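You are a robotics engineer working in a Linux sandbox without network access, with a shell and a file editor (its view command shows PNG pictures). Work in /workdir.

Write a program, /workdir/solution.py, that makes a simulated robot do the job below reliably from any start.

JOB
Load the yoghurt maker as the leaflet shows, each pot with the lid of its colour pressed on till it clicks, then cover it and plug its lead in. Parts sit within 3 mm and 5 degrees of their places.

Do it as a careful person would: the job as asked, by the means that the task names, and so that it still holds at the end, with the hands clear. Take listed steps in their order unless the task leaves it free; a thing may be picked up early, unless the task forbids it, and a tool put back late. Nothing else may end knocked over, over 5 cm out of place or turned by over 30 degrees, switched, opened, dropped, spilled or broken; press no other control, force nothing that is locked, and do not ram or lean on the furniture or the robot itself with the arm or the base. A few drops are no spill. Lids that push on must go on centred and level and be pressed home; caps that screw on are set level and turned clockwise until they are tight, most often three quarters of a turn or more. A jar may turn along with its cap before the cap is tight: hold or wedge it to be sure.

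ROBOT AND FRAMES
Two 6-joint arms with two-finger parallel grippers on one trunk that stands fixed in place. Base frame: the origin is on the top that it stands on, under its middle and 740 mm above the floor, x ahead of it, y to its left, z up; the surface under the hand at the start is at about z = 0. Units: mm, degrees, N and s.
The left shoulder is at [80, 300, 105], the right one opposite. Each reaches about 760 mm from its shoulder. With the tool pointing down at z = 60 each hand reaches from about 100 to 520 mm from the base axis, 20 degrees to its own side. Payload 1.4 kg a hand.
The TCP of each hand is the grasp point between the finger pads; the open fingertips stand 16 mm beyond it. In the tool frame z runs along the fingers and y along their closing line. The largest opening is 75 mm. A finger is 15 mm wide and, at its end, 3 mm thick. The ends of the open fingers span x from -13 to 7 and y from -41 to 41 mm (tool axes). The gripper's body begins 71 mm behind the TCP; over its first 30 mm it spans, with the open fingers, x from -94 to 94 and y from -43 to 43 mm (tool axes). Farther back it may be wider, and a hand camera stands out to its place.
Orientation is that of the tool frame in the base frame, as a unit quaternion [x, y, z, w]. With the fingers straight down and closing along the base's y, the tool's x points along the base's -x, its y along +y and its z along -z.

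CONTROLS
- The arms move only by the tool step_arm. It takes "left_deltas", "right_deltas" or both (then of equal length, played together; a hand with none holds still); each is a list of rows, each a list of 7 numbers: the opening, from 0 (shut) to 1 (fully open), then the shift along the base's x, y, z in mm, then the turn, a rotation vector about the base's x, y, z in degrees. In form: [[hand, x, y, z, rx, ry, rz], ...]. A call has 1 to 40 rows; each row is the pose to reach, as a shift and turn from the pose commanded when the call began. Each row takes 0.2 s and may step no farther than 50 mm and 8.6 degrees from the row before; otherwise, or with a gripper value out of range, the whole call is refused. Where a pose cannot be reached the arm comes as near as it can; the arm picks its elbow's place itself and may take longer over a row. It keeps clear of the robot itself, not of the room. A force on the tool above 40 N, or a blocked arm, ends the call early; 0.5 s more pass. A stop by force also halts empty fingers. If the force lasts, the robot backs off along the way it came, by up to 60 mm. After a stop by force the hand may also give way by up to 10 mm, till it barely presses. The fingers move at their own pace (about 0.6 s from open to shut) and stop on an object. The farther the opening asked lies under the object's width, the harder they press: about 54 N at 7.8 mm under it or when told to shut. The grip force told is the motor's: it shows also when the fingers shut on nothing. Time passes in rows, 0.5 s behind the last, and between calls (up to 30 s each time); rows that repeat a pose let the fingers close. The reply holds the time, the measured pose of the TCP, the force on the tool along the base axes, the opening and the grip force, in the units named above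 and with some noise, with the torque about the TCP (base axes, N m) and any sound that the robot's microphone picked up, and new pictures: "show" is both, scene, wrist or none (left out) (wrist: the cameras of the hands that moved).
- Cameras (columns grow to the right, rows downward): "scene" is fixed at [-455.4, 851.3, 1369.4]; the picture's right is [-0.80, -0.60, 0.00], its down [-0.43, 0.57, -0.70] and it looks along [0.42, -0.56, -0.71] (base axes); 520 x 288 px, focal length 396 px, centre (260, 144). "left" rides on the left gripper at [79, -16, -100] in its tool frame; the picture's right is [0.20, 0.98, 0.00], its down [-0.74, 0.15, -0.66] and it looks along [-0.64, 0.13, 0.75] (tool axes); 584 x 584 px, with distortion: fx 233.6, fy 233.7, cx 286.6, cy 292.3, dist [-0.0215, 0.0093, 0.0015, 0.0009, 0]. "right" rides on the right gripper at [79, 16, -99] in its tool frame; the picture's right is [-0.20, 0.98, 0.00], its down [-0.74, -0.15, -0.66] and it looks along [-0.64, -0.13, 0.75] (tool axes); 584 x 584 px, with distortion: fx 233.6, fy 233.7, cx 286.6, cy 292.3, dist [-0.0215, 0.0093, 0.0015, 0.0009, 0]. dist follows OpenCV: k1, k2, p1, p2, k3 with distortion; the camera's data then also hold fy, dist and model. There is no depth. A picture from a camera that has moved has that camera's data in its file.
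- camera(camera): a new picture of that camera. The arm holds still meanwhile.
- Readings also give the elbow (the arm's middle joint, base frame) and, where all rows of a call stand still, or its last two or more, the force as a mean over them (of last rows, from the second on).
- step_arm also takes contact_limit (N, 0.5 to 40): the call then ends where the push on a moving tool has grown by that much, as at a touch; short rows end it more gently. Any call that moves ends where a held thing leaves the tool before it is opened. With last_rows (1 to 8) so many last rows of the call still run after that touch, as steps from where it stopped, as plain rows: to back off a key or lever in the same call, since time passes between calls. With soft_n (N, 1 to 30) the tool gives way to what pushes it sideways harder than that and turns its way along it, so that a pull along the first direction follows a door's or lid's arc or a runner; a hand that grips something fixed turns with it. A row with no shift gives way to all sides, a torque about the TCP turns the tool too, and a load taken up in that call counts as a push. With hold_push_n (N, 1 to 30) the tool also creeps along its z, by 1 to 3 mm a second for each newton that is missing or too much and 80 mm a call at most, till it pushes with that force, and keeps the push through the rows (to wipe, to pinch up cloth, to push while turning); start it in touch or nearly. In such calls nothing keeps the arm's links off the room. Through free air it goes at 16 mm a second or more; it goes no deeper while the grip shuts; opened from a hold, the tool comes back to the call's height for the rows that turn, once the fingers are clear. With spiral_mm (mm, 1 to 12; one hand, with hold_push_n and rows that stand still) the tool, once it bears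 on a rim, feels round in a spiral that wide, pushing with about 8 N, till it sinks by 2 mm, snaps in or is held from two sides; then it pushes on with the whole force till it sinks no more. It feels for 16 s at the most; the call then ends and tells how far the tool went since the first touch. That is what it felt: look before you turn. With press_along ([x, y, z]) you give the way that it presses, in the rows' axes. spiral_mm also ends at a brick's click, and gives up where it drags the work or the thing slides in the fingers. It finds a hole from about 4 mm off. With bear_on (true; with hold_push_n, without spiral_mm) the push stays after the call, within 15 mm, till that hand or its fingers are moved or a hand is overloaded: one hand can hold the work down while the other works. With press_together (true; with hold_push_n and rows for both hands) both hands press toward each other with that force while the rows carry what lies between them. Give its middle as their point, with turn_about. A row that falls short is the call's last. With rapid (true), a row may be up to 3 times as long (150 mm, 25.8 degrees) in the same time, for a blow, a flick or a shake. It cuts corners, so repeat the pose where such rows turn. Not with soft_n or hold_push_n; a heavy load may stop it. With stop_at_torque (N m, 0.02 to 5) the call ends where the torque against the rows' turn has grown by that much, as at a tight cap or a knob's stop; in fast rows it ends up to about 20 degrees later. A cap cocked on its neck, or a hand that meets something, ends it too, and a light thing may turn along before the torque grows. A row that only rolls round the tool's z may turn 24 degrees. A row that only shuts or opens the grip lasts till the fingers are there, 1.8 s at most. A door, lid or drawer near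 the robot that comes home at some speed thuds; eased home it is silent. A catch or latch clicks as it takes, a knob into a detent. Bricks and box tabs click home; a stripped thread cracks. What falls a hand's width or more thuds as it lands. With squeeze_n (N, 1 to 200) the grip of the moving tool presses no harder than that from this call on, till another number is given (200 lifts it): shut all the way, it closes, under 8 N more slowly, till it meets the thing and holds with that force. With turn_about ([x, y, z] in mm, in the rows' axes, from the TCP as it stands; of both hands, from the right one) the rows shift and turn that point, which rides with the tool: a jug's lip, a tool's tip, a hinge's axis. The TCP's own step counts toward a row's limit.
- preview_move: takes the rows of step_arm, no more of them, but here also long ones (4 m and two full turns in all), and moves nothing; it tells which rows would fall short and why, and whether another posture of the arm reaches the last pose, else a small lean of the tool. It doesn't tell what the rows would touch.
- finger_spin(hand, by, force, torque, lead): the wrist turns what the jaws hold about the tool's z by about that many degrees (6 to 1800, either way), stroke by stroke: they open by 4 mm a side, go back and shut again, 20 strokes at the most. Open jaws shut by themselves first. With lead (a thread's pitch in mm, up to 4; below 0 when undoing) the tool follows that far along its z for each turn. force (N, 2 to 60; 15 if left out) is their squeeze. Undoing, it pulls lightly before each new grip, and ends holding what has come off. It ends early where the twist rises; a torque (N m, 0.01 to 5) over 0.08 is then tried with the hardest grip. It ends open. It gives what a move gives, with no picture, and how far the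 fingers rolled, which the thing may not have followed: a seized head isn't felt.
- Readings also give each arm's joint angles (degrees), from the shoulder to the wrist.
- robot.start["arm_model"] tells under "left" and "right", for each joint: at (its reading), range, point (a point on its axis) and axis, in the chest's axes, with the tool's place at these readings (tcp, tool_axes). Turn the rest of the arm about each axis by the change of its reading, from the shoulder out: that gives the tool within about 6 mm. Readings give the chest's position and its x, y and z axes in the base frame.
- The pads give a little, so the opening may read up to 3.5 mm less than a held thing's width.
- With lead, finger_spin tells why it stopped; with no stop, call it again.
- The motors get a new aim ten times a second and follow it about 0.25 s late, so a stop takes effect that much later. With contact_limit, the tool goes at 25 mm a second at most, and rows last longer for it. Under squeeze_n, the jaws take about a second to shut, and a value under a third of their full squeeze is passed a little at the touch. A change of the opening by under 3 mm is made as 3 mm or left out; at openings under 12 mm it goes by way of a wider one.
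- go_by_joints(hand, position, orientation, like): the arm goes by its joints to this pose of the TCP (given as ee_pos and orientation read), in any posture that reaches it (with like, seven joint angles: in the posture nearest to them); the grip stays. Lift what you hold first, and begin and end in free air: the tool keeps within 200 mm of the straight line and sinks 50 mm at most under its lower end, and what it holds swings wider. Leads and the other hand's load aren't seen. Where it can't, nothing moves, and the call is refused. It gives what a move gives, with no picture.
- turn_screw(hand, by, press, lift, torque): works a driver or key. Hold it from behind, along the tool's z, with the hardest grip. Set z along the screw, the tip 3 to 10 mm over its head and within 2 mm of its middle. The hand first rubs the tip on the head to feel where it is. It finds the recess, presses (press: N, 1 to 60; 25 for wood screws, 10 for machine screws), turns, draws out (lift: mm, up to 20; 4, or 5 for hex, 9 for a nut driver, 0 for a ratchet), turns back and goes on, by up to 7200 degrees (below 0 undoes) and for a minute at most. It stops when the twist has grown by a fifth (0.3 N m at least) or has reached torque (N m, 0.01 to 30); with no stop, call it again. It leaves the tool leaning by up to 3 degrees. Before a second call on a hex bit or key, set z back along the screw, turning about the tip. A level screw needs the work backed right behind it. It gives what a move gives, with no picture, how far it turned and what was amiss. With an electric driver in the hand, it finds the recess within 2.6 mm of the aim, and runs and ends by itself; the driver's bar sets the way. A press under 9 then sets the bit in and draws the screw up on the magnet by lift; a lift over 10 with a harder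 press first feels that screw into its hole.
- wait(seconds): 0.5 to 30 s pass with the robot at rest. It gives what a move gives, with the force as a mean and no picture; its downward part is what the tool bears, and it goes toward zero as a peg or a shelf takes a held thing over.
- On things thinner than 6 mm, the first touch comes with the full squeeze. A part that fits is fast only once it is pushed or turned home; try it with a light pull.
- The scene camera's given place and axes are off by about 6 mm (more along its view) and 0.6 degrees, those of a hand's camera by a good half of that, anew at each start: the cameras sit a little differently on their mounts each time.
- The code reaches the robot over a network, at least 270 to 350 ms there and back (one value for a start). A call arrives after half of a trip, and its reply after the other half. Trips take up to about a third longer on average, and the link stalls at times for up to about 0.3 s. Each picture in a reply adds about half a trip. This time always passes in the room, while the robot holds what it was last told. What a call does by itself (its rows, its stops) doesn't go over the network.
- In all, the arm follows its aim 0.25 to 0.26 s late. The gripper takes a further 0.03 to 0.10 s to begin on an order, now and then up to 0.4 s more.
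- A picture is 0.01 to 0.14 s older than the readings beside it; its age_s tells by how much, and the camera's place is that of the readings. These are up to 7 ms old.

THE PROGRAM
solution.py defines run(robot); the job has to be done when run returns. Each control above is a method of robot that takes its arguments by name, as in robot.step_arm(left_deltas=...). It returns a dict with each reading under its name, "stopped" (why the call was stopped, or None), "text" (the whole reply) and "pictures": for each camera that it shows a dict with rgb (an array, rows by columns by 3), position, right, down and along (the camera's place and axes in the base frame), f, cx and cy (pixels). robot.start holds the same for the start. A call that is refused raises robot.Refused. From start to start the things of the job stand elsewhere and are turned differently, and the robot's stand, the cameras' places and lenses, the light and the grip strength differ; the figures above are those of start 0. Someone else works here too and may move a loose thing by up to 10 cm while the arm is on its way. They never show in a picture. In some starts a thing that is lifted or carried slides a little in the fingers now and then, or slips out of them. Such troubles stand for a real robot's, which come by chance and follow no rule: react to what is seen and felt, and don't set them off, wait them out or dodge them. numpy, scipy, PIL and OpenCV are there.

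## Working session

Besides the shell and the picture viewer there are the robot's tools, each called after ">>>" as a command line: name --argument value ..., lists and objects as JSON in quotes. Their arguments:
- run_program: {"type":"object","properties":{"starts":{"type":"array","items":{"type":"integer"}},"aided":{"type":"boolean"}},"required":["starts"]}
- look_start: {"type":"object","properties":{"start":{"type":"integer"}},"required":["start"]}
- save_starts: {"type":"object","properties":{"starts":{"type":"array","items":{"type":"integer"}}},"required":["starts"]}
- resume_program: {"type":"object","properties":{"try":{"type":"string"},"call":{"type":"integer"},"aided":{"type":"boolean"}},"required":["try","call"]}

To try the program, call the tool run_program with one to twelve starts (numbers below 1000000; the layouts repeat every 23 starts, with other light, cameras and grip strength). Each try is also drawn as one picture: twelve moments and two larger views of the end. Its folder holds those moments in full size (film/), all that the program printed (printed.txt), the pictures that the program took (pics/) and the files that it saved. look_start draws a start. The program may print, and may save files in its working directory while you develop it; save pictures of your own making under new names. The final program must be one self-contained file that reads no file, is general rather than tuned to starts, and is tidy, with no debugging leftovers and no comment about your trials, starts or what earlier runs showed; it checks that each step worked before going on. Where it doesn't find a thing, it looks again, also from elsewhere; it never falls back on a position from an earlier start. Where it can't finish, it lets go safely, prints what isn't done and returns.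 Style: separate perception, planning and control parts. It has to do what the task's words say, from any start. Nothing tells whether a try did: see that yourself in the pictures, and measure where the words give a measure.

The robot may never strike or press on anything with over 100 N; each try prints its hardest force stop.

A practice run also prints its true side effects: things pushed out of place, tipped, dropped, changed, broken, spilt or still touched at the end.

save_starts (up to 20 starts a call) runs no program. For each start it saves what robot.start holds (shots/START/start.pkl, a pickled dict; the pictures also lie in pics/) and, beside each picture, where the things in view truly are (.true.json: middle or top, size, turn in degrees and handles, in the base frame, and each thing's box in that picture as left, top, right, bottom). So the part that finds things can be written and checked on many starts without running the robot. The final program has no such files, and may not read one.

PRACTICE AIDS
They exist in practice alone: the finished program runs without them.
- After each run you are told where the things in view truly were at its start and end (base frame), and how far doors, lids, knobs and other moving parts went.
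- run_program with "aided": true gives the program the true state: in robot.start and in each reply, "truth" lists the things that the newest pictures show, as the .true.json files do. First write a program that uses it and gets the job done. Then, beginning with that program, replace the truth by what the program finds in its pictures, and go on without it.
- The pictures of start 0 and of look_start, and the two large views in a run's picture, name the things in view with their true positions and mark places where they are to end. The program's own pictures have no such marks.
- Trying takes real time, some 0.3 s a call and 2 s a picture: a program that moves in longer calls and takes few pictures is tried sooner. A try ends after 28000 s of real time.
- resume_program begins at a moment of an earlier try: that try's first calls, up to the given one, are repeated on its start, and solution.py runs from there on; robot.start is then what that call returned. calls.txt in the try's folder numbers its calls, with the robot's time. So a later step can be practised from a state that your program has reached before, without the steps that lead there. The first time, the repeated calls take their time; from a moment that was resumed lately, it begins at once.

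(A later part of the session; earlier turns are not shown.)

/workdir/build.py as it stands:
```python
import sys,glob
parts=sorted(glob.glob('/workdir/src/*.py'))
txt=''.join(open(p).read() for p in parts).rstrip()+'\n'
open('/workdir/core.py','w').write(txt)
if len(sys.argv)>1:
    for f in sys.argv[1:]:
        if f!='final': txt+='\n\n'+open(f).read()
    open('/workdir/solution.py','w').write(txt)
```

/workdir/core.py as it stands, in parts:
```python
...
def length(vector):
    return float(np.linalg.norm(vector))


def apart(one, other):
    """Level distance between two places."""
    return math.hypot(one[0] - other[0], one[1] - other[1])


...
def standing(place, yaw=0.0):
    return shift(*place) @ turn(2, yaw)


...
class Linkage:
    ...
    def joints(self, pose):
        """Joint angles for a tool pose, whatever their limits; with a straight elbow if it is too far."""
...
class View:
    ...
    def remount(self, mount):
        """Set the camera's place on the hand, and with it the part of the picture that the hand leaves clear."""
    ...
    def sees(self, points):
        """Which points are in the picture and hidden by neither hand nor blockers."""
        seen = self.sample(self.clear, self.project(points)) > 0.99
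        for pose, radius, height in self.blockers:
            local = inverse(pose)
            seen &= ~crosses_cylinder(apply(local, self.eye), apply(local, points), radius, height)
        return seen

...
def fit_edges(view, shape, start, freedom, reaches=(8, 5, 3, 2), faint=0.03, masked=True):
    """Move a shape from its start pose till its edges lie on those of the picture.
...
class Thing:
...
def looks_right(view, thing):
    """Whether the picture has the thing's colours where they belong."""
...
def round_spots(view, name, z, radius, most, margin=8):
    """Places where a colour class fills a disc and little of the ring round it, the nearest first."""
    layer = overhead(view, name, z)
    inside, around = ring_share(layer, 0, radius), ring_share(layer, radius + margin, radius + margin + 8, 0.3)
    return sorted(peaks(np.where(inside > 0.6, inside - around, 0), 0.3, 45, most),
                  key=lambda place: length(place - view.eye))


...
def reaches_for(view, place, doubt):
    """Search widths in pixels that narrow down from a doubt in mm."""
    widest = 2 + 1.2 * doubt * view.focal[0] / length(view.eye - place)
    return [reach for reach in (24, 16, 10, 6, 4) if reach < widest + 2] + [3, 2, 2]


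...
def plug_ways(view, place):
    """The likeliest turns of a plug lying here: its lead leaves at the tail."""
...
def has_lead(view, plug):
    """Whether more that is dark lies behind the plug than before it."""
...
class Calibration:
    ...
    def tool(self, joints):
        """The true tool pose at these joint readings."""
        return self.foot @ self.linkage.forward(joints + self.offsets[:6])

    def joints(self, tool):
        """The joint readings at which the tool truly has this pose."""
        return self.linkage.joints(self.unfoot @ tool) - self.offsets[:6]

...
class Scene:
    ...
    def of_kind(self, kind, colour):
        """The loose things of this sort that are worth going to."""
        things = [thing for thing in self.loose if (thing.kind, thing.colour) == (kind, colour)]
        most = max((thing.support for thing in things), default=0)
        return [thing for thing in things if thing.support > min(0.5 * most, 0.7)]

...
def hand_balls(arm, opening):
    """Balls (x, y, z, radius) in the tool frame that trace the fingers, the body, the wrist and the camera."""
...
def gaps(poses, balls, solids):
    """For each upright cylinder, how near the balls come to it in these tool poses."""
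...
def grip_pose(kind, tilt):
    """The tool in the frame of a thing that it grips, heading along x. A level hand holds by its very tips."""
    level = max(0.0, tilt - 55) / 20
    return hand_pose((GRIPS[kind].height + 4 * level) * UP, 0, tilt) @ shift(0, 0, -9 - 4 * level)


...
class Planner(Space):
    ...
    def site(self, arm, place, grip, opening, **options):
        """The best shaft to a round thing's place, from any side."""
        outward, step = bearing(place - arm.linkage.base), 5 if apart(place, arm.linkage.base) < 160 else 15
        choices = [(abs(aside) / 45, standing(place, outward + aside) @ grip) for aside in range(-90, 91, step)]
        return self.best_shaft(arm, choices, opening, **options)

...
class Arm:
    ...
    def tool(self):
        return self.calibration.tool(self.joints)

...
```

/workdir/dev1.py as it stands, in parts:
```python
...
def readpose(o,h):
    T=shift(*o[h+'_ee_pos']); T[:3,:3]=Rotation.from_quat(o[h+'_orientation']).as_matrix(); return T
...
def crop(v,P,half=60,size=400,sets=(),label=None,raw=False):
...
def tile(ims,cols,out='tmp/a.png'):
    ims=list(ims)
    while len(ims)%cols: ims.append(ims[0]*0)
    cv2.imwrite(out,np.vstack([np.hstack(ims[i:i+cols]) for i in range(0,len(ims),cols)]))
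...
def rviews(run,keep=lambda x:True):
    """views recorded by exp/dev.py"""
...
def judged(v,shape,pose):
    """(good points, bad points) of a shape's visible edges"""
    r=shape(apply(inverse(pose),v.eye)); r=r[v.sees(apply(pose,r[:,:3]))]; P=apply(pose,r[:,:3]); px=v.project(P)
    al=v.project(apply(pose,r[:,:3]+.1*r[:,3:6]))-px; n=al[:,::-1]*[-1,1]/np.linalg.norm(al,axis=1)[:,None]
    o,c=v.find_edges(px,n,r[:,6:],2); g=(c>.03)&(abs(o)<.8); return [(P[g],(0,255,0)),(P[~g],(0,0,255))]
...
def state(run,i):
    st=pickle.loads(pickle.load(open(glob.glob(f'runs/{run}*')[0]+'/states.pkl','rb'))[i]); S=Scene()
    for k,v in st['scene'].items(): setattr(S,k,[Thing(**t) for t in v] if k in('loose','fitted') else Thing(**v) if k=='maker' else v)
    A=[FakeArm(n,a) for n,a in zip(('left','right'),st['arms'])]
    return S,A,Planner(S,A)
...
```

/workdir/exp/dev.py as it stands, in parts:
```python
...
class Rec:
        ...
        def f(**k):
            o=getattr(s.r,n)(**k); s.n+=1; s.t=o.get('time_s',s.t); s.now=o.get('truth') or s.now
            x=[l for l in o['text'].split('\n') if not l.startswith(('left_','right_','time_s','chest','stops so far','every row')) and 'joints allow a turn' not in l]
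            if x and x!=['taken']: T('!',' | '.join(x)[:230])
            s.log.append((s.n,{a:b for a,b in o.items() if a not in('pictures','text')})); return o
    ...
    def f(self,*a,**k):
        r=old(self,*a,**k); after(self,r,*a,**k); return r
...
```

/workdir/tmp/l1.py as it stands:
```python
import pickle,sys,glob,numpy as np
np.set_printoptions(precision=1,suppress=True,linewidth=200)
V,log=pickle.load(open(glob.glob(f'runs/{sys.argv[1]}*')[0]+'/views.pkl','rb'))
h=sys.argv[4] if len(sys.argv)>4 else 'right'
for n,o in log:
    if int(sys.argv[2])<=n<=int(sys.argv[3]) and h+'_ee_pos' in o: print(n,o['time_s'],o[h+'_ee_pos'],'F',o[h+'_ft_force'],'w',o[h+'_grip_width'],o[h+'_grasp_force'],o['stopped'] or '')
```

```bash
cd /workdir && cat src/45_find.py; cat dev1.py
```

```text
# =============================================================================
# Perception: finding things in pictures
# =============================================================================

CELL, SIGHT = 5.0, 880.0
GRID = np.stack(np.meshgrid(np.arange(-120, 950, CELL), np.arange(-900, 901, CELL), [0.0], indexing="ij"), -1)[:, :, 0]


def overhead(view, name, z):
    """A colour class as seen from above on a level plane, and where that plane is seen."""
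    pixels = view.project(GRID + z * UP)
    seen = view.sample(view.clear, pixels) * (np.linalg.norm(GRID - view.eye, axis=2) < SIGHT)
    return view.sample(view.classes[name], pixels) * seen, seen


def overhead_of_all(views, name, z):
    parts = [overhead(view, name, z) for view in views]
    seen = sum(part[1] for part in parts)
    return sum(part[0] for part in parts) / np.maximum(seen, 1), np.minimum(seen, 1)


def ring_share(layer, inner, outer, least=0.5):
    """For each cell, the class's share in a ring round it; nan where too little is seen."""
    steps = np.arange(-(outer // CELL), outer // CELL + 1) * CELL
    distance = np.hypot(*np.meshgrid(steps, steps))
    kernel = ((distance >= inner) & (distance <= outer)).astype(np.float32)
    hits, seen = (cv2.filter2D(part, -1, kernel / kernel.sum(), borderType=cv2.BORDER_CONSTANT) for part in layer)
    return np.where(seen > least, hits / np.maximum(seen, 1e-6), np.nan)


def peaks(score, least, apart, most):
    """Places of the best local maxima of a score over the grid."""
    score = cv2.GaussianBlur(np.nan_to_num(score, nan=0.0), (0, 0), 1)
    cells = np.argwhere((score == ndimage.maximum_filter(score, int(apart / CELL))) & (score > least))
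    places = []
    for cell in sorted(map(tuple, cells), key=lambda cell: -score[cell]):
        if all(length(GRID[cell] - other) > apart / 2 for other in places):
            places.append(GRID[cell])
    return places[:most]


def round_spots(view, name, z, radius, most, margin=8):
    """Places where a colour class fills a disc and little of the ring round it, the nearest first."""
    layer = overhead(view, name, z)
    inside, around = ring_share(layer, 0, radius), ring_share(layer, radius + margin, radius + margin + 8, 0.3)
    return sorted(peaks(np.where(inside > 0.6, inside - around, 0), 0.3, 45, most),
                  key=lambda place: length(place - view.eye))


def pot_spots(view):
    """Places with a white disc over them, or with a pale top over something that stands out on the table."""
    table = overhead(view, "table", 6)
    upright = (ring_share(table, 0, 18) < 0.3) & (ring_share(overhead(view, "pale", FILL_LEVEL), 0, 17) > 0.8)
    feet = peaks(np.where(upright, ring_share(table, 31, 39), 0), 0.3, 45, 12)
    return round_spots(view, "white", FILL_LEVEL, 19, 14) + feet


@dataclass(eq=False)
class Sighting:
    """One thing in one picture."""
    view: View
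    kind: str
    colour: str
    local: np.ndarray   # its middle in the camera's frame
    yaw: float
    share: float

    @property
    def place(self):
        """Where its sight line puts its foot on the table."""
        ray = self.view.camera[:3, :3] @ self.local
        return (self.view.eye + ray * (MIDDLE[self.kind] - self.view.eye[2]) / ray[2]) * [1, 1, 0]

    @property
    def error(self):
        """How far that place may be off, by the camera's tilt and, if it is low, by its height."""
        distance, height = length(self.local), max(self.view.eye[2] - MIDDLE[self.kind], 1)
        return 1 + (0.008 * distance + 10 * max(0.0, 1 - height / 100)) * distance / height


def sighting(view, thing, share):
    local = apply(inverse(view.camera) @ thing.pose, MIDDLE[thing.kind] * UP)
    return Sighting(view, thing.kind, thing.colour, local, bearing(thing.pose[:, 0]), share)


def reaches_for(view, place, doubt):
    """Search widths in pixels that narrow down from a doubt in mm."""
    widest = 2 + 1.2 * doubt * view.focal[0] / length(view.eye - place)
    return [reach for reach in (24, 16, 10, 6, 4) if reach < widest + 2] + [3, 2, 2]


def fit_standing(view, thing, doubt, rise, enough=2.0):
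    """A thing on the table as this picture has it, with the share of its edges found; None if it is not there.

    Its colours have to be right too, unless enough of its edges are found.
    """
    freedom = [doubt, doubt, rise, 0, 0, 12 if thing.kind == "plug" else 0]
    fit = fit_edges(view, thing.edges, thing.pose, freedom, reaches_for(view, thing.place, doubt))
    found = replace(thing, pose=fit.pose)
    stands = fit.share > 0.63 and fit.count >= 14 and abs(found.place[2]) < 4 + 3 * rise
    return (found, fit.share) if stands and (fit.share > enough or looks_right(view, found)) else None


def plug_ways(view, place):
    """The likeliest turns of a plug lying here: its lead leaves at the tail."""
    def evidence(yaw):
        pose = standing(place, yaw)
        body = [(x, y, 10) for x in (-12, 0, 12) for y in (-6, 0, 6)] + [(22, 0, 8), (-22, 0, 8), (-30, 0, 5)]
        around = [(x, y, 4) for x in (-10, 0, 10) for y in (-19, 19)] + [(40, y, 4) for y in (-8, 0, 8)]
        return np.nan_to_num(view.share("dark", apply(pose, body)) - view.share("dark", apply(pose, around)))

    best = max(range(0, 360, 15), key=evidence)
    return best, best + 180


def has_lead(view, plug):
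    """Whether more that is dark lies behind the plug than before it."""
    def dark(x):
        points = [(x * ahead, y, 4) for ahead in (36, 42, 48, 54) for y in range(-14, 15, 2)]
        return np.nan_to_num(1 - view.share("table", apply(plug.pose, points)))

    return dark(-1) > dark(1) + 0.03


def candidates(view):
    """Guesses at things in a picture, as lists of alternatives."""
    for place in pot_spots(view):
        label = place + front(27, (28, 34, 40), view.eye - place)
        colours = [colour for colour in ("yellow", "purple") if view.share(colour, label) > 0.15] or ["white"]
        yield [Thing("pot", colour, standing(place)) for colour in colours]
    for colour in ("yellow", "purple", "white"):
        for place in round_spots(view, colour, 10, 26, 8):
            yield [Thing("lid", colour, standing(place))]
    for place in round_spots(view, "green", MIDDLE["cover"], 13, 4, 20):
        yield [Thing("cover", "green", standing(place))]
    for place in round_spots(view, "dark", 10, 9, 4, 22):
        yield [Thing("plug", "dark", standing(place, yaw)) for yaw in plug_ways(view, place)]


def find_things(view, slack):
    """Sightings of loose things; slack is the doubt in the camera's tilt, in degrees."""
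    found, blockers = [], list(view.blockers)
    for guesses in candidates(view):
        rise = 1.5 + math.radians(slack) * length(guesses[0].place - view.eye)
        fits = [fit for fit in (fit_standing(view, guess, rise + 8, rise) for guess in guesses)
                if fit and (fit[0].kind != "plug" or has_lead(view, fit[0]))]
        if fits:
            thing, share = max(fits, key=lambda fit: fit[1])
            found.append(sighting(view, thing, share))
            view.blockers.append(thing.blocker)
    view.blockers = blockers
    return found


def group(sightings, gate):
    """Sort sightings into groups that show the same thing."""
    groups = []
    for one in sorted(sightings, key=lambda one: one.error):
        near = [(length(one.place - members[0].place), index) for index, members in enumerate(groups)
                if (members[0].kind, members[0].colour) == (one.kind, one.colour)
                and all(other.view is not one.view for other in members)]
        if near and min(near)[0] < gate(one):
            groups[min(near)[1]].append(one)
        else:
            groups.append([one])
    return groups


def fit_maker(view, pose, doubt, shape=maker_edges):
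    """The maker's pose in this view, starting from one that may be off by doubt."""
    return fit_edges(view, shape, pose, [doubt, doubt, 2.5, 0.6, 0.6, doubt * 0.7], reaches_for(view, pose[:3, 3], doubt))


def socket_evidence(views, pose):
    """How well a boss and, a quarter turn on, a panel stand out from the maker in this pose."""
    boss = [[x, y, 28.0] for x in (120, 124, 128) for y in (-9, 0, 9)]
    panel = [[x, 119.0, z] for x in (-30, -20, -10, 0, 10, 20, 30) for z in (14, 22, 30)]
    beside = [[x, y, 28.0] for x in (124, 128) for y in (-32, -28, 28, 32)]
    score = 0.0
    for view in views:
        kept, view.blockers = view.blockers, [(pose, RADIUS["maker"], HEIGHT["maker"])]
        score += np.nan_to_num(view.share("table", apply(pose, beside)) - 2 * view.share("table", apply(pose, boss)))
        score += np.nan_to_num(2 * view.share("green", apply(pose, panel)))
        view.blockers = kept
    return score


def find_maker(views):
    """The empty maker's pose, or None."""
    inside = ring_share(overhead_of_all(views, "pale", DECK), 0, 100)
    around = ring_share(overhead_of_all(views, "table", DECK), 125, 150, 0.3)
    for place in peaks(np.where(inside > 0.6, inside + around, 0), 0.9, 150, 3):
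        whole = apply(standing(place), rings((50, 100), DECK))
        best = max(views, key=lambda view: view.sees(whole).mean() / length(view.eye - place))
        fit = max((fit_maker(best, standing(place, yaw), 12) for yaw in range(0, 60, 10)), key=lambda fit: fit.count)
        if fit.share > 0.55 and fit.count > 60:
            pose = standing(fit.pose[:3, 3] * [1, 1, 0], bearing(fit.pose[:, 0]))
            return max((pose @ turn(2, 60 * k) for k in range(6)), key=lambda pose: socket_evidence(views, pose))
    return None


def maker_sightings(views, pose):
    """For every other outer well, its sightings in the views that show the maker well."""
    fits = [(view, fit_maker(view, pose, 6)) for view in views]
    return [[sighting(view, Thing("maker", "white", fit.pose @ shift(*well)), fit.share)
             for view, fit in fits if fit.share > 0.55 and fit.count > 70] for well in WELLS[1::2]]

import os,pickle,glob,json,time,sys
os.system('python3 /workdir/build.py')
from core import *
np.set_printoptions(precision=2,suppress=True,linewidth=200)
def readpose(o,h):
    T=shift(*o[h+'_ee_pos']); T[:3,:3]=Rotation.from_quat(o[h+'_orientation']).as_matrix(); return T
def campose(p):
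    T=shift(*p['position']); T[:3,:3]=Rotation.from_matrix(np.array([p['right'],p['down'],p['along']]).T).as_matrix(); return T
def rawview(o,h):
    T=readpose(o,h); p=o['pictures'][h]; return View(p,inverse(T)@campose(p),T,o[h+'_grip_width'])
def bgr(v): return np.clip(v.image,0,255).astype(np.uint8)[...,::-1].copy()
def dots(im,px,col,s=1,o=(0,0),r=1):
    for p in (np.asarray(px)-o+.5)*s-.5:
        if abs(p).max()<3000: cv2.circle(im,(int(p[0]*16),int(p[1]*16)),int(r*14),col,-1,cv2.LINE_AA,4)
def crop(v,P,half=60,size=400,sets=(),label=None,raw=False):
    c=np.round(v.project(np.array(P))).astype(int); o=c-half
    src=v.picture['rgb'][...,::-1] if raw else bgr(v)
    im=np.pad(src,((600,600),(600,600),(0,0)))[o[1]+600:o[1]+600+2*half,o[0]+600:o[0]+600+2*half]
    im=cv2.resize(im,(size,size),interpolation=cv2.INTER_CUBIC)
    for pts,col in sets: dots(im,v.project(pts),col,size/2/half,o)
    im=im[::-1,::-1].copy()
    if label: cv2.putText(im,str(label),(3,14),0,.5,(0,0,255),1)
    return im
def outline(v,shape,pose):
    r=shape(apply(inverse(pose),v.eye)); P=apply(pose,r[:,:3]); return P[v.sees(P)] if len(P) else P
def tile(ims,cols,out='tmp/a.png'):
    ims=list(ims)
    while len(ims)%cols: ims.append(ims[0]*0)
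    cv2.imwrite(out,np.vstack([np.hstack(ims[i:i+cols]) for i in range(0,len(ims),cols)]))
def views_of(run,cal='runs/011_start1/cal.pkl',h='right'):
    ex=pickle.load(open(cal,'rb')); L=pickle.load(open(f'runs/{run}/log.pkl','rb'))[0]; i=int(h=='right')
    c=Calibration(Linkage(h)); c.adopt(ex['off'][i]); out=[]
    for n,o in enumerate(L):
        if h in o.get('pictures',{}) and h+'_ee_pos' in o:
            v=View(o['pictures'][h],ex['mount'][i],c.tool(c.linkage.joints(readpose(o,h))),o[h+'_grip_width']); v.n=n; v.o=o; out.append(v)
    return out,ex['M']
def rectify(v,pose,u,w,res=.1):
    """picture warped on the plane pose @ (u,w,0)"""
    U,W=np.meshgrid(np.arange(*u,res),np.arange(w[1],w[0],-res)); px=v.project(apply(pose,np.dstack([U,W,0*U])))
    im=np.clip(v.sample(v.image,px,cv2.INTER_CUBIC),0,255); im=((im/255)**.7*255).astype(np.uint8)[...,::-1].copy()
    for x in range(int(np.ceil(u[0]/5)*5),int(u[1]),5):
        X=int((x-u[0])/res); im[::6,X]=(0,0,255); cv2.putText(im,str(x),(X,10),0,.35,(0,255,255))
    for y in range(int(np.ceil(w[0]/5)*5)+5,int(w[1]),5):
        Y=int((w[1]-y)/res); im[Y,::6]=(0,0,255); cv2.putText(im,str(y),(0,Y),0,.35,(0,255,255))
    return im
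def rviews(run,keep=lambda x:True):
    """views recorded by exp/dev.py"""
    d=glob.glob(f'runs/{run}*')[0]; V,log=pickle.load(open(d+'/views.pkl','rb')); out={}; off=0
    F=sorted(glob.glob(d+'/pics/*.png')); F=[f for f in F if not os.path.basename(f).startswith('000')]
    keys=list(dict.fromkeys((x['n'],x['arm']) for x in V)); byn={(int(os.path.basename(f).split('_')[0]),os.path.basename(f).split('_')[1][:-4]):f for f in F}
    if not all(k in byn for k in keys):
        ks=sorted(byn); idx={}
        for k in keys:
            x=[x for x in V if (x['n'],x['arm'])==k][0]
            idx[k]=min((q for q in ks if q[1]==k[1]),key=lambda q:length(np.subtract(json.load(open(byn[q][:-4]+'.json'))['position'],x['pic']['position'])))
        byn={k:byn[q] for k,q in idx.items()}
    for x in V:
        k=(x['n'],x['arm'])
        if x['n'] in out: out[x['n']].bys.append(x['by']); continue
        if not keep(x): continue
        v=View(dict(x['pic'],rgb=cv2.imread(byn[k])[...,::-1].copy()),x['mount'],x['tool'],x['opening']); v.n=x['n']; v.bys=[x['by']]; v.truth=x['truth']; v.arm=x['arm']
        S=Scene(); S.maker=x['maker'] and Thing(**x['maker']); S.fitted=[Thing(**t) for t in x['fitted']]; S.loose=[Thing(**t) for t in x['loose']]; v.scene=S; v.load=x['load'] and Thing(**x['load']); out[v.n]=v
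    return out
def judged(v,shape,pose):
    """(good points, bad points) of a shape's visible edges"""
    r=shape(apply(inverse(pose),v.eye)); r=r[v.sees(apply(pose,r[:,:3]))]; P=apply(pose,r[:,:3]); px=v.project(P)
    al=v.project(apply(pose,r[:,:3]+.1*r[:,3:6]))-px; n=al[:,::-1]*[-1,1]/np.linalg.norm(al,axis=1)[:,None]
    o,c=v.find_edges(px,n,r[:,6:],2); g=(c>.03)&(abs(o)<.8); return [(P[g],(0,255,0)),(P[~g],(0,0,255))]
class FakeArm:
    def __init__(s,n,st):
        s.name=n; s.linkage=Linkage(n); s.calibration=Calibration(s.linkage); s.calibration.adopt(st[0]); s.calibration.mount=st[1]
        s.tool=s.calibration.tool(s.linkage.joints(st[2])); s.load=None
def state(run,i):
    st=pickle.loads(pickle.load(open(glob.glob(f'runs/{run}*')[0]+'/states.pkl','rb'))[i]); S=Scene()
    for k,v in st['scene'].items(): setattr(S,k,[Thing(**t) for t in v] if k in('loose','fitted') else Thing(**v) if k=='maker' else v)
    A=[FakeArm(n,a) for n,a in zip(('left','right'),st['arms'])]
    return S,A,Planner(S,A)
def desc(a,p): return f"t{lean(p@DOWN):.0f}/{wrap(bearing(np.cross(p[:3,1],UP))-bearing(p[:3,3]-a.linkage.base)):.0f}"
```

```bash
cd /workdir && for r in runs/04[0-2]_start* runs/03*_start*; do grep -H "plan . stage .* cover" $r/trace.txt 2>/dev/null | tail -1 | sed 's/runs.//; s/.trace.txt//' | cut -c1-120; done; cat > tmp/r1.py <<'E'
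from dev1 import *
S,A,P=state('052_start67',16)
c=S.of_kind('cover','green')[0]
import core
for tilt in (60,64,68,72,74,76,78,80):
    best=None
    for x in range(740,860,4):
        g=grip_pose('cover',tilt)
        sh=P.site(A[0],np.array([x,288,8.]),g,60,without=[c],floor=8)
        if sh: best=(x,round(sh.cost,1))
    print(tilt,best, gaps([standing((800,288,0))@g],hand_balls(A[0],60),[(0,0,9999,0)]))
E
./py tmp/r1.py
```

```text
040_start14:588 1086s plan 1 stage left cover [761.7 325.6   6. ] t60/0 [345. 435.   0.] 7.44
040_start21:888 1508s plan 1 stage left cover [808.9 289.2   9.3] t76/0 [375. 390.   0.] 11.27
040_start22:628 1149s plan 1 stage left cover [769.5 243.6   7.5] t64/0 [360. 390.   0.] 8.18
042_start13:671 1215s plan 1 stage left cover [801.3 318.1  12.8] t76/0 [345. 420.   0.] 11.07
042_start21:678 1300s plan 1 stage left cover [811.5 291.7   9. ] t76/0 [360. 390.   0.] 11.78
042_start22:674 1301s plan 1 stage left cover [770.  242.6   8. ] t64/0 [360. 390.   0.] 8.17
042_start7:646 1347s plan 1 stage left cover [747.  291.8   7.9] t60/0 [345. 450.   0.] 7.07
042_start9:630 1199s plan 1 stage left cover [765.6 229.7   6.9] t64/0 [360. 390.   0.] 8.01
60 (760, np.float64(6.6)) [41.75]
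64 (776, np.float64(10.2)) [33.06]
68 (788, np.float64(1.7)) [24.4]
72 (804, np.float64(16.6)) [15.79]
74 (808, np.float64(6.6)) [11.52]
76 (816, np.float64(21.5)) [7.29]
78 (820, np.float64(14.4)) [3.09]
80 None [-1.06]
```

```bash
cd /workdir && cat > tmp/r2.py <<'E'
from dev1 import *
V=rviews('052_start53',lambda x:x['n']<=27)
S,A,P=state('052_start53',1)
ims=[]
for n,v in V.items():
    for P0 in ([455,350,8],[28,-291,8]):
        if v.sees(np.array([P0],float))[0]:
            ims.append(crop(v,P0,half=45,size=270,label=f'{n} {v.arm} {length(v.eye-P0):.0f}'))
tile(ims,4)
E
./py tmp/r2.py
```

```text
(no output)
```

View /workdir/tmp/a.png

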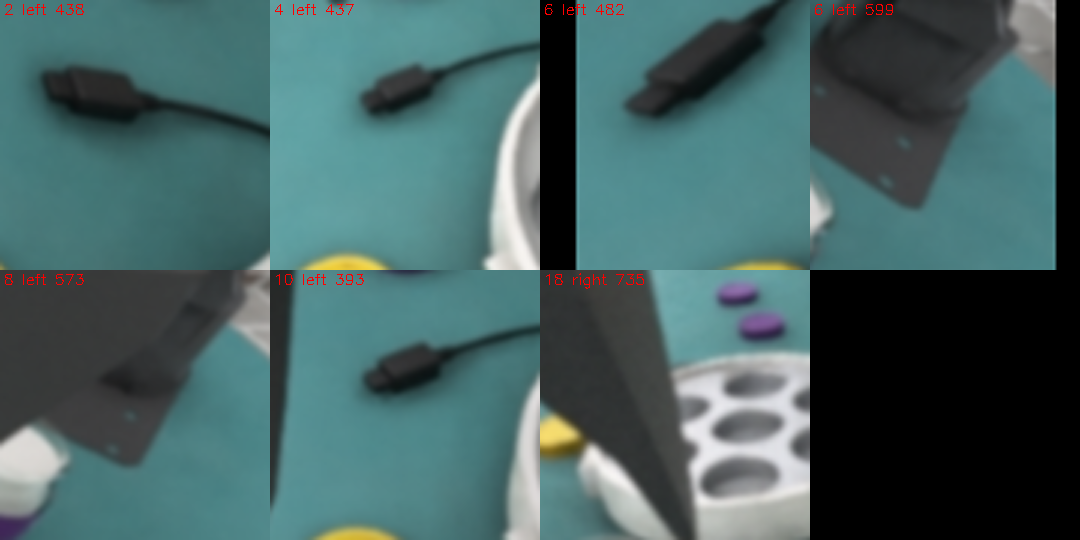

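```bash
cd /workdir && cat src/30_view.py; grep -n "def looks_right" -A28 src/40_shapes.py; grep -n "def plug_edges" -A22 src/40_shapes.py
```

```text
# =============================================================================
# Perception: pictures and edge fitting
# =============================================================================

# An edge's tone is the mix of R, G and B that drops from its inside to its outside.
ANY, LIGHT, DARK = (0, 0, 0), (0.33, 0.33, 0.33), (-0.33, -0.33, -0.33)
TONES = {"yellow": (0.7, 0.1, -0.8), "purple": (0.6, -1.0, 0.4), "white": (0.8, 0, 0), "green": (-0.3, 0.9, -1.0)}

# One finger, from its gripping face, and the hand's body, in the tool frame.
FINGER = np.array([[6.5, 0, 16], [-6.5, 0, 16], [6.5, 2.5, 16], [-6.5, 2.5, 16], [11, 0, -71],
                   [11, 21.5, -57], [11, 21.5, -71], [-62, 0, -66], [-62, 21.5, -66]])
FULL_OPENING = 75.0
PLAY = 0.7      # how far a true edge may lie from that of its shape


def finger_corners(opening):
    return [(FINGER + [0, opening / 2, 0]) * [1, side, 1] for side in (1, -1)]


class View:
    """A hand camera's picture, white-balanced on the grey of the gripper."""
    GREY_PATCH = np.s_[480:580, 262:332]
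    BODY = np.s_[392:, 80:505]

    def __init__(self, picture, mount, tool, opening):
        self.picture, self.tool, self.opening = picture, tool, opening
        self.focal = np.array([picture["f"], picture.get("fy", picture["f"])])
        self.centre = np.array([picture["cx"], picture["cy"]])
        self.distortion = picture.get("dist", [0.0] * 5)
        rgb = cv2.GaussianBlur(np.asarray(picture["rgb"], np.float32), (0, 0), 0.7)
        grey = rgb[self.GREY_PATCH].mean((0, 1))
        gain = grey.mean() / grey
        self.image = np.minimum(rgb * gain, 255 * gain.min()).astype(np.float32)
        self.classes, self.level = self._classify(grey.mean())
        self.remount(mount)
        self.blockers = []

    def _classify(self, grey):
        """Colour class masks, and the table's brightness."""
        red, green, blue = cv2.split(self.image + 12)
        a, b = np.log(red / green), np.log(blue / green)
        table = (a < -0.2) & (np.abs(b) < 0.12)
        level = float(np.median(green[table])) if table.sum() > 3000 else 2.3 * grey + 12
        neutral = (np.abs(a) < 0.17) & (np.abs(b) < 0.2)
        masks = {"table": table,
                 "yellow": (b < -0.33) & (a > -0.2) & (a < 0.33) & (red > 0.55 * level),
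                 "purple": (b > 0.2) & (a > 0.08),
                 "green": (a < -0.25) & (b < -0.14),
                 "pale": neutral & (red > 0.7 * level),
                 "white": neutral & (red > min(1.05 * level, 215)),
                 "dark": neutral & (green < 0.62 * level)}
        return masks, level

    def remount(self, mount):
        """Set the camera's place on the hand, and with it the part of the picture that the hand leaves clear."""
        self.mount = mount
        hand = np.zeros(self.image.shape[:2], np.uint8)
        for corners in finger_corners(self.opening):
            pixels = self.project(apply(self.tool, corners))
            cv2.fillConvexPoly(hand, cv2.convexHull(np.round(pixels).astype(np.int32)), 1)
        hand[self.BODY] = 1
        hand[[0, -1]] = hand[:, [0, -1]] = 1
        self.clear = cv2.dilate(hand, np.ones((7, 7), np.uint8)) == 0

    @property
    def camera(self):
        return self.tool @ self.mount

    @property
    def eye(self):
        return self.camera[:3, 3]

    def project(self, points):
        camera = self.camera
        local = (np.asarray(points, float) - camera[:3, 3]) @ camera[:3, :3]
        depth = np.maximum(local[..., 2], 1e-3)
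        x, y = np.clip(local[..., 0] / depth, -2, 2), np.clip(local[..., 1] / depth, -2, 2)
        k1, k2, p1, p2, k3 = self.distortion
        r = x * x + y * y
        lens = np.stack([x * k + 2 * p1 * x * y + p2 * (r + 2 * x * x),
                         y * k + p1 * (r + 2 * y * y) + 2 * p2 * x * y], -1)
        return lens * self.focal + self.centre

    @staticmethod
    def sample(layer, pixels, how=cv2.INTER_LINEAR):
        if layer.dtype == bool:
            return View.sample(layer.view(np.uint8) * 255, pixels) / np.float32(255)
        grid = np.asarray(pixels, np.float32)
        flat = grid.reshape(-1, grid.shape[-2], 2)
        return cv2.remap(layer, flat, None, how).reshape(grid.shape[:-1] + layer.shape[2:])

    def sees(self, points):
        """Which points are in the picture and hidden by neither hand nor blockers."""
        seen = self.sample(self.clear, self.project(points)) > 0.99
        for pose, radius, height in self.blockers:
            local = inverse(pose)
            seen &= ~crosses_cylinder(apply(local, self.eye), apply(local, points), radius, height)
        return seen

    def share(self, name, points):
        """Share of the visible points that are of a colour class; nan if most are hidden."""
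        seen = self.sees(points)
        if seen.mean() < 0.35:
            return math.nan
        return float(self.sample(self.classes[name], self.project(points))[seen].mean())

    def find_edges(self, pixels, normals, tones, reach):
        """Offsets along the normals to the best edge within reach, and its contrast."""
        steps = np.arange(-reach - 1.25, reach + 1.3, 0.25)
        profile = self.sample(self.image, pixels[:, None] + normals[:, None] * steps[:, None], cv2.INTER_CUBIC)
        drop = profile[:, :-8] - profile[:, 8:]
        toned = np.einsum("nsc,nc->ns", drop, tones)
        strength = np.where(tones.any(1)[:, None], toned, np.linalg.norm(drop, axis=2) / 1.7) / self.level
        before, at, after = strength[:, :-2], strength[:, 1:-1], strength[:, 2:]
        steps = steps[5:-5]
        peaks = np.where((at >= before) & (at > after), at, 0)
        best = np.arange(len(at)), np.argmax(peaks * np.exp(-0.6 * (steps / reach) ** 2), 1)
        bend = np.minimum(before[best] - 2 * at[best] + after[best], -1e-9)
        return steps[best[1]] + np.clip((before[best] - after[best]) / bend, -1, 1) / 8, peaks[best]


def crosses_cylinder(eye, points, radius, height):
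    """Which sight lines from the eye to the points pass through an upright cylinder."""
    ray = points - eye
    a = np.maximum(ray[..., 0] ** 2 + ray[..., 1] ** 2, 1e-9)
    b = ray[..., :2] @ eye[:2] / a
    root = np.sqrt(np.maximum(b * b - (eye[:2] @ eye[:2] - radius ** 2) / a, 0))
    rise = np.where(np.abs(ray[..., 2]) < 1e-9, 1e-9, ray[..., 2])
    foot, top = -eye[2] / rise, (height - eye[2]) / rise
    enter = np.maximum(np.maximum(-b - root, np.minimum(foot, top)), 0)
    leave = np.minimum(np.minimum(-b + root, np.maximum(foot, top)), 1)
    return leave > enter


def edge(start, end, tone, count=8):
    """Samples of a straight edge that has its inside on the left, as rows (point, tangent, tone)."""
    start, end = np.asarray(start, float), np.asarray(end, float)
    points = start + np.outer((np.arange(count) + 1) / (count + 1), end - start)
    return np.c_[points, np.tile(np.r_[(end - start) / length(end - start), tone], (count, 1))]


def arc(radius, z, tone, eye=None, side=0, centre=(0, 0, 0), count=48):
    """Samples of a level circle: all of it, or its side that faces (1) or shuns (-1) the eye."""
    angles = np.arange(count) * 360 / count
    points = np.add(centre, radius * unit(angles)) + z * UP
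    rows = np.c_[points, unit(angles + 90), np.tile(tone, (count, 1))]
    if side:
        sight = (eye - points) / np.linalg.norm(eye - points, axis=1)[:, None]
        rows = rows[side * (sight * unit(angles)).sum(1) > 0.03]
    return rows


@dataclass
class Fit:
    pose: np.ndarray
    share: float        # of the visible edge samples that the picture confirms
    count: int          # of confirmed samples

    @property
    def score(self):
        return self.share * self.count


def best_fit(fits):
    return max(fits, key=lambda fit: fit.score)


def fit_edges(view, shape, start, freedom, reaches=(8, 5, 3, 2), faint=0.03, masked=True):
    """Move a shape from its start pose till its edges lie on those of the picture.

    shape(eye) gives the edge samples seen from an eye in its own frame; freedom holds
    the expected errors of the start pose, as a shift and a turn in that frame.
    """
    freedom = np.maximum(np.asarray(freedom, float), 1e-3)
    x, nudges = np.zeros(6), np.eye(6) * 0.01
    for reach in reaches:
        pose = start @ twist(x)
        rows = shape(apply(inverse(pose), view.eye))
        if masked and len(rows):
            rows = rows[view.sees(apply(pose, rows[:, :3]))]
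        if len(rows) < 6:
            return Fit(start, 0.0, 0)
        points = rows[:, :3]
        pixels = view.project(apply(pose, points))
        along = view.project(apply(pose, points + 0.1 * rows[:, 3:6])) - pixels
        normals = along[:, ::-1] * [-1, 1] / np.maximum(np.linalg.norm(along, axis=1), 1e-9)[:, None]
        offsets, contrast = view.find_edges(pixels, normals, rows[:, 6:], reach)
        slopes = np.stack([((view.project(apply(start @ twist(x + nudge), points)) - pixels) * normals).sum(1)
                           for nudge in nudges], 1) / 0.01
        step, scale = np.zeros(6), max(0.5, reach / 4)
        for width in (4, 2, 1, 1):
            misses = offsets - slopes @ step
            weights = (contrast > faint) / (1 + (misses / (scale * width)) ** 2) / (2 * scale) ** 2
            information = slopes.T @ (slopes * weights[:, None]) + np.diag(freedom ** -2)
            step = np.linalg.solve(information, slopes.T @ (weights * offsets) - x / freedom ** 2)
        x = x + step
    tolerance = np.clip(PLAY * view.focal[0] / np.linalg.norm(apply(pose, points) - view.eye, axis=1), 0.8, 1.6)
    good = (contrast > faint) & (np.abs(offsets - slopes @ step) < tolerance)
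    return Fit(start @ twist(x), float(good.mean()), int(good.sum()))


def finger_edges(_eye):
    """The outline of the fully open fingers."""
    near, far, outer = [6.55, 37.5, 15.9], [-6.5, 37.5, 15.9], [6.55, 40, 15.9]
    bend, root, knee, hip = [-16.6, 37.5, 1.6], [-41.2, 37.5, -35.2], [9, 43.4, -14.2], [10.4, 52.7, -40]
    rows = np.vstack([edge(near, far, DARK, 3), edge(far, bend, DARK, 5), edge(bend, root, DARK, 9),
                      edge(knee, outer, DARK, 8), edge(hip, knee, DARK, 10), edge(outer, near, DARK, 1)])
    return np.vstack([rows, rows * [1, -1, 1, -1, 1, -1, 1, 1, 1]])


def measure_mount(views):
    """The camera's true place on the hand, from where the open fingers show in the pictures."""
    errors = []
    for view in views:
        fit = fit_edges(view, finger_edges, view.tool, [3.3, 3.3, 3.5, 0.35, 0.35, 0.35],
                        (16, 12, 8, 5, 3, 2), masked=False)
        if fit.share > 0.6:
            errors.append(untwist(inverse(fit.pose) @ view.camera @ inverse(views[0].mount)))
    if not errors:
        raise Trouble("the fingers are not to be seen in the hand camera")
    return twist(np.median(errors, 0)) @ views[0].mount

172:def looks_right(view, thing):
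173-    """Whether the picture has the thing's colours where they belong."""
174-    eye = apply(inverse(thing.pose), view.eye)
175-    colour = "pale" if thing.colour == "white" else thing.colour
176-
177-    def share(name, points):
178-        return view.share(name, apply(thing.pose, points))
179-
180-    if thing.colour == "white" and eye[2] - MIDDLE[thing.kind] > 3.5 * length(eye[:2]):
181-        return False    # from straight above, any pot looks like a white lid
182-    on_table = not share("table", front(39, (0,), eye)) < 0.35
183-    if thing.kind == "pot":
184-        label = front(27, (28, 34, 40), eye)
185-        if thing.colour == "white":
186-            labelled = on_table and share("table", label) < 0.3 and share("yellow", label) + share("purple", label) < 0.1
187-        else:
188-            labelled = share(colour, label) > 0.5
189-        return labelled and share("pale", rings((6, 12, 17), FILL_LEVEL)) > 0.85
190-    if thing.kind == "lid":
191-        return on_table and share(colour, rings((6, 13, 19, 24), 15)) > 0.85
192-    if thing.kind == "cover":
193-        return (share("green", front(14, (71, 75, 79), eye)) > 0.6 and share("green", rings((45, 70, 95), 55)) < 0.15
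194-                and not share("table", front(107, (8, 20, 32), eye)) < 0.5)
195-    beside = [(x, y, 0) for x in (-12, 0, 12, 24) for y in (-30, 30)]
196-    return share("dark", rings((3, 6), 16, 8)) > 0.8 and share("table", beside) > 0.45
197-
198-
139:def plug_edges(eye):
140-    return box_outline(PLUG_BOXES, (0, -0.5, -0.5), eye, 2.5)
141-
142-
143-def boss_edges(eye):
144-    """The outline of the socket's boss where it stands out against the table."""
145-    rows = box_outline([((105, -16.7, 8.7), (132.4, 16.7, 35.3))], TONES["white"], eye, 1.5)
146-    return rows[~crosses_cylinder(eye, eye + 2 * (rows[:, :3] - eye), RADIUS["maker"] + 1.5, HEIGHT["maker"] + 1)]
147-
148-
149-def stack_edges(parts, eye):
150-    """The edges of things that stand together in the maker's frame and hide each other."""
151-    every = []
152-    for part in parts:
153-        rows = part.edges(apply(inverse(part.pose), eye))
154-        rows[:, :3], rows[:, 3:6] = apply(part.pose, rows[:, :3]), rows[:, 3:6] @ part.pose[:3, :3].T
155-        for other in parts:
156-            if other is not part and other.kind in ("pot", "lid"):
157-                rows = rows[~crosses_cylinder(eye - other.place, rows[:, :3] - other.place,
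158-                                              RADIUS[other.kind], HEIGHT[other.kind])]
159-        every.append(rows)
160-    return np.vstack(every)
161-
```

```bash
cd /workdir && cat > tmp/r3.py <<'E'
from dev1 import *
V=rviews('052_start53',lambda x:x['n']<=24)
S,A,P=state('052_start53',1)
ims=[]
for n,v in V.items():
    if v.arm!='left': continue
    v.remount(A[0].calibration.mount)
    V0,log=pickle.load(open('runs/052_start53/views.pkl','rb')); o=dict(log)[n]
    v.tool=A[0].calibration.tool(A[0].linkage.joints(readpose(o,'left')))
    v.blockers=[S.maker.blocker]
    sp=round_spots(v,'dark',10,9,4,22); print(n,sp, [ (p) for p in round_spots(v,'dark',10,9,40,22)])
    for p in sp:
        if apart(p,np.array([455,350,0]))<40:
            for yaw in plug_ways(v,p):
                g=Thing('plug','dark',standing(p,yaw)); rise=1.5+math.radians(.7)*length(p-v.eye)
                fit=fit_edges(v,g.edges,g.pose,[rise+8,rise+8,rise,0,0,12],reaches_for(v,p,rise+8)); f=replace(g,pose=fit.pose)
                print('   ',yaw,f.place,round(fit.share,2),fit.count,looks_right(v,f),has_lead(v,f))
                ims.append(crop(v,f.place,half=35,size=270,sets=judged(v,g.edges,fit.pose),label=f'{n} {yaw}'))
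tile(ims,4)
E
./py tmp/r3.py
```

```text
2 [array([455., 355.,   0.])] [array([455., 355.,   0.])]
    135 [460.95 354.15  -5.79] 0.96 44 True False
    315 [459.27 354.24  -4.34] 0.69 31 True False
4 [array([455., 355.,   0.])] [array([455., 355.,   0.])]
    135 [459.61 353.3   -4.8 ] 1.0 46 True False
    315 [460.08 353.92  -5.22] 0.78 36 True False
6 [array([455., 355.,   0.]), array([  65., -215.,    0.]), array([  35., -215.,    0.]), array([ 230., -575.,    0.])] [array([  5., -20.,   0.]), array([ 80., -65.,   0.]), array([-10., -75.,   0.]), array([455., 355.,   0.]), array([  65., -215.,    0.]), array([  35., -215.,    0.]), array([  70., -275.,    0.]), array([  25., -295.,    0.]), array([  70., -355.,    0.]), array([  25., -395.,    0.]), array([  80., -475.,    0.]), array([  85., -570.,    0.]), array([ 175., -575.,    0.]), array([ 230., -575.,    0.])]
    135 [461.18 354.53  -6.36] 0.98 47 True False
    315 [461.9  355.08  -7.11] 0.77 36 True False
8 [array([ 60., 225.,   0.]), array([  35., -215.,    0.]), array([  25., -300.,    0.]), array([  15., -415.,    0.])] [array([ 60., 225.,   0.]), array([ 75., 265.,   0.]), array([110., 305.,   0.]), array([-15.,  -5.,   0.]), array([ 75., -65.,   0.]), array([ -45., -145.,    0.]), array([465., 345.,   0.]), array([  35., -215.,    0.]), array([  25., -300.,    0.]), array([  20., -365.,    0.]), array([  15., -415.,    0.]), array([ -10., -585.,    0.])]
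10 [array([455., 355.,   0.])] [array([455., 355.,   0.])]
    135 [459.3  354.81  -4.73] 1.0 45 True False
    315 [459.68 355.23  -5.16] 0.72 34 True False
12 [array([ 80., 350.,   0.]), array([440., 365.,   0.])] [array([ 80., 350.,   0.]), array([440., 365.,   0.])]
    150 [450.98 357.99   1.05] 0.63 12 False False
    330 [449.01 359.72   0.3 ] 0.67 14 False False
```

```bash
cd /workdir && W=260 ./trc 052_start46 440 462 | head -30; grep -n "43\b.*stop\|stopped" runs/052_start46/calls.txt | head -3; ./py tmp/l1.py 052_start46 448 460 left; echo; W=260 ./trc 052_start52 462 476 | head -30; echo; W=260 ./trc 052_start54 98 112 | head -30
```

```text
443 815s  sink 1.54 off [-0.   0.1] F [ 0.6 -0.5  6.2]
444 817s   bear 6 [-0.7 -1.2  0.9 -0.1  0.1  0. ] [-0.9  1.4 10.9] False
445 818s   bear 9 [-0.6 -0.9  0.   0.   0.3  0. ] [ 1.   1.  17.1] False
446 819s ! heard: snap
446 819s   bear 12 [-0.7 -0.9 -0.7  0.1  0.4  0. ] [ 0.4  1.  21.7] True
447 821s   bear 0 [-0.4 -0.7  0.2 -0.1  0.1  0.1] [-0.4  0.7  6.8] True
451 827s  admit True 1.00/46 [-0.2 -0.6 -0.7] ([ 284., -373.,   76.]), 0)
451 827s STEP 12 lid_pot ('purple', 6) cpu85
451 827s plan 1 stage left purple lid [135.4 214.6   0. ] t0/30 [180.   0.   0.] 7.84
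453 854s ! left hand : row 5 (row 5: joint 4 at its end (1 is at the shoulder); short by 19.0 mm and 0.0 degrees)
454 854s ! left hand : row 1 (row 1: joint 4 at its end (1 is at the shoulder); short by 18.0 mm and 2.0 degrees)
455 856s ! left hand : row 1 (row 1: joint 4 at its end (1 is at the shoulder); short by 7.0 mm and 2.0 degrees)
456 857s ! left hand : row 2 (row 2: joint 4 at its end (1 is at the shoulder); short by 19.0 mm and 6.0 degrees)
456 857s TROUBLE lid_pot the left hand does not get to where it should
458 860s plan 1 fit right purple lid [135.4 214.6   0. ] t35/60 [ 359.7 -278.8   75.1] 9.2
462 894s  confirm purple lid True [130.6 210.5   4.9] 1.00/46 ([136., 213.,   0.]), 0)
462 894s plan 1 fit right purple lid [130.6 210.5   4.9] t35/60 [ 359.7 -278.8   75.1] 9.3
448 822.7 [154.9, 464.4, 170.3] F [0.3, 0.4, -0.5] w 75.1 0.0 
449 824.1 [154.9, 464.4, 170.3] F [0.1, 0.0, -0.1] w 75.1 0.0 
450 825.6 [154.9, 464.4, 170.3] F [0.1, 0.6, 0.5] w 75.1 0.0 
451 826.6 [154.9, 464.4, 170.3] F [0.0, 0.2, -0.6] w 75.1 0.1 
452 851.6 [154.9, 464.4, 170.3] F [-0.1, 0.5, -0.3] w 75.1 0.1 
453 853.5 [127.6, 416.3, 169.7] F [0.6, 1.8, 0.8] w 75.1 0.0 
454 854.5 [127.0, 412.6, 168.5] F [-0.1, 0.3, 1.6] w 75.1 0.0 
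455 855.6 [130.3, 404.2, 165.6] F [1.1, 1.7, 1.9] w 75.1 0.0 
456 856.8 [139.7, 389.5, 162.7] F [0.0, 0.9, 0.0] w 75.1 0.1 
457 858.2 [139.7, 389.4, 162.6] F [0.8, 0.6, 1.0] w 75.1 0.1 
458 859.6 [139.7, 389.4, 162.6] F [0.6, 0.7, 0.6] w 75.1 0.1 
459 882.8 [153.9, 461.7, 171.2] F [-0.2, -1.0, -1.5] w 75.1 0.0 
460 891.7 [154.8, 462.1, 172.1] F [-0.2, 0.6, -0.2] w 75.1 0.0 

467 892s  sink 0.44 off [-0.2  0.3] F [ 0.2 -0.9  0.3]
471 898s  drift 0.91
471 898s  load [-0.4  0.2 11.4] pitch 9.32 lean 0.84 [ 155.6 -130.1   59.2] 1.00/36 1.00/36 w 53.7 ([ 154., -129.,   59.]), 0)
472 900s ! heard: thud | stopped in row 6 (right hand): the held thing left the tool; the commanded pose is now the measured one
472 900s TROUBLE lid_pot the right arm was stopped
474 903s plan 1 fit right purple lid [ 73.2 100.2   0. ] t20/60 [ 252.3 -419.9   76.3] 6.48

105 235s  sink -0.04 off [-0.1 -0. ] F [ 3.9 -1.8  0.2]
108 240s ! stopped in row 4 (right hand): the held thing left the tool; the commanded pose is now the measured one
108 240s TROUBLE load_pot the right arm was stopped
110 243s plan 0
110 243s lookout [ 524. -653.    0.]
112 247s  confirm white pot True [ 528.7 -661.8    4.9] 0.84/54 ([ 530., -656.,    0.]), 0)
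112 247s plan 1 fit right white pot [ 528.7 -661.8    4.9] t35/-15 [ 395.  -305.5   28. ] 4.01
```

```bash
cd /workdir && grep -h "stopped in\|force" runs/052_start*/trace.txt | cut -c1-220; W=220 ./trc 052_start46 655 680 | tail -22
```

```text
491 962s ! heard: snap | stopped in row 4 (right hand): the force on the tool passed its limit at 43 N (the readings are from after the stop); the commanded pose is now the measured one
472 900s ! heard: thud | stopped in row 6 (right hand): the held thing left the tool; the commanded pose is now the measured one
108 240s ! stopped in row 4 (right hand): the held thing left the tool; the commanded pose is now the measured one
658 1267s  sink 0.58 off [0.4 0.1] F [ 0.  -0.2 -1.2]
659 1269s   bear 1 [ 1.3 12.2 -0.3 -0.4 -0.2  0.1] [0.6 0.3 0.4] False
660 1271s   bear 3 [-1.   7.7  0.  -1.2  0.5 -0.2] [-0.7  1.   2.9] False
661 1272s   bear 6 [-0.1  4.2  0.1 -0.9  0.  -0.2] [2.  7.5 8.3] False
662 1274s   bear 9 [-0.1  2.4 -0.1 -0.  -0.4 -0.7] [-0.2 10.5 10.6] False
663 1276s   bear 12 [-0.1 -0.9 -1.2 -0.4  0.  -0.9] [ 0.5 11.9  6.5] False
664 1278s   bear 15 [-1.6 -4.1 -2.3 -0.2  0.  -0.9] [ 2.4 16.4  9.8] False
665 1279s   bear 18 [-1.8 -5.4 -3.2  0.5  0.2 -1.1] [ 0.5 17.9 12.9] False
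666 1281s   bear 21 [-2.  -6.  -4.3  0.8  0.4 -1.3] [ 0.6 20.1 14.2] False
667 1283s ! heard: snap
667 1283s   bear 24 [ -2.6 -10.6  -5.3  -0.    0.6  -1.1] [ 2.4 23.9 14.4] True
668 1286s   bear 0 [-1.1 -4.2 -3.2  1.7 -0.  -0.7] [-1.1  1.8  0.4] True
672 1293s  drift 0.54
672 1293s  admit True 0.62/31 [-1.3 -1.7  1.1] None
```

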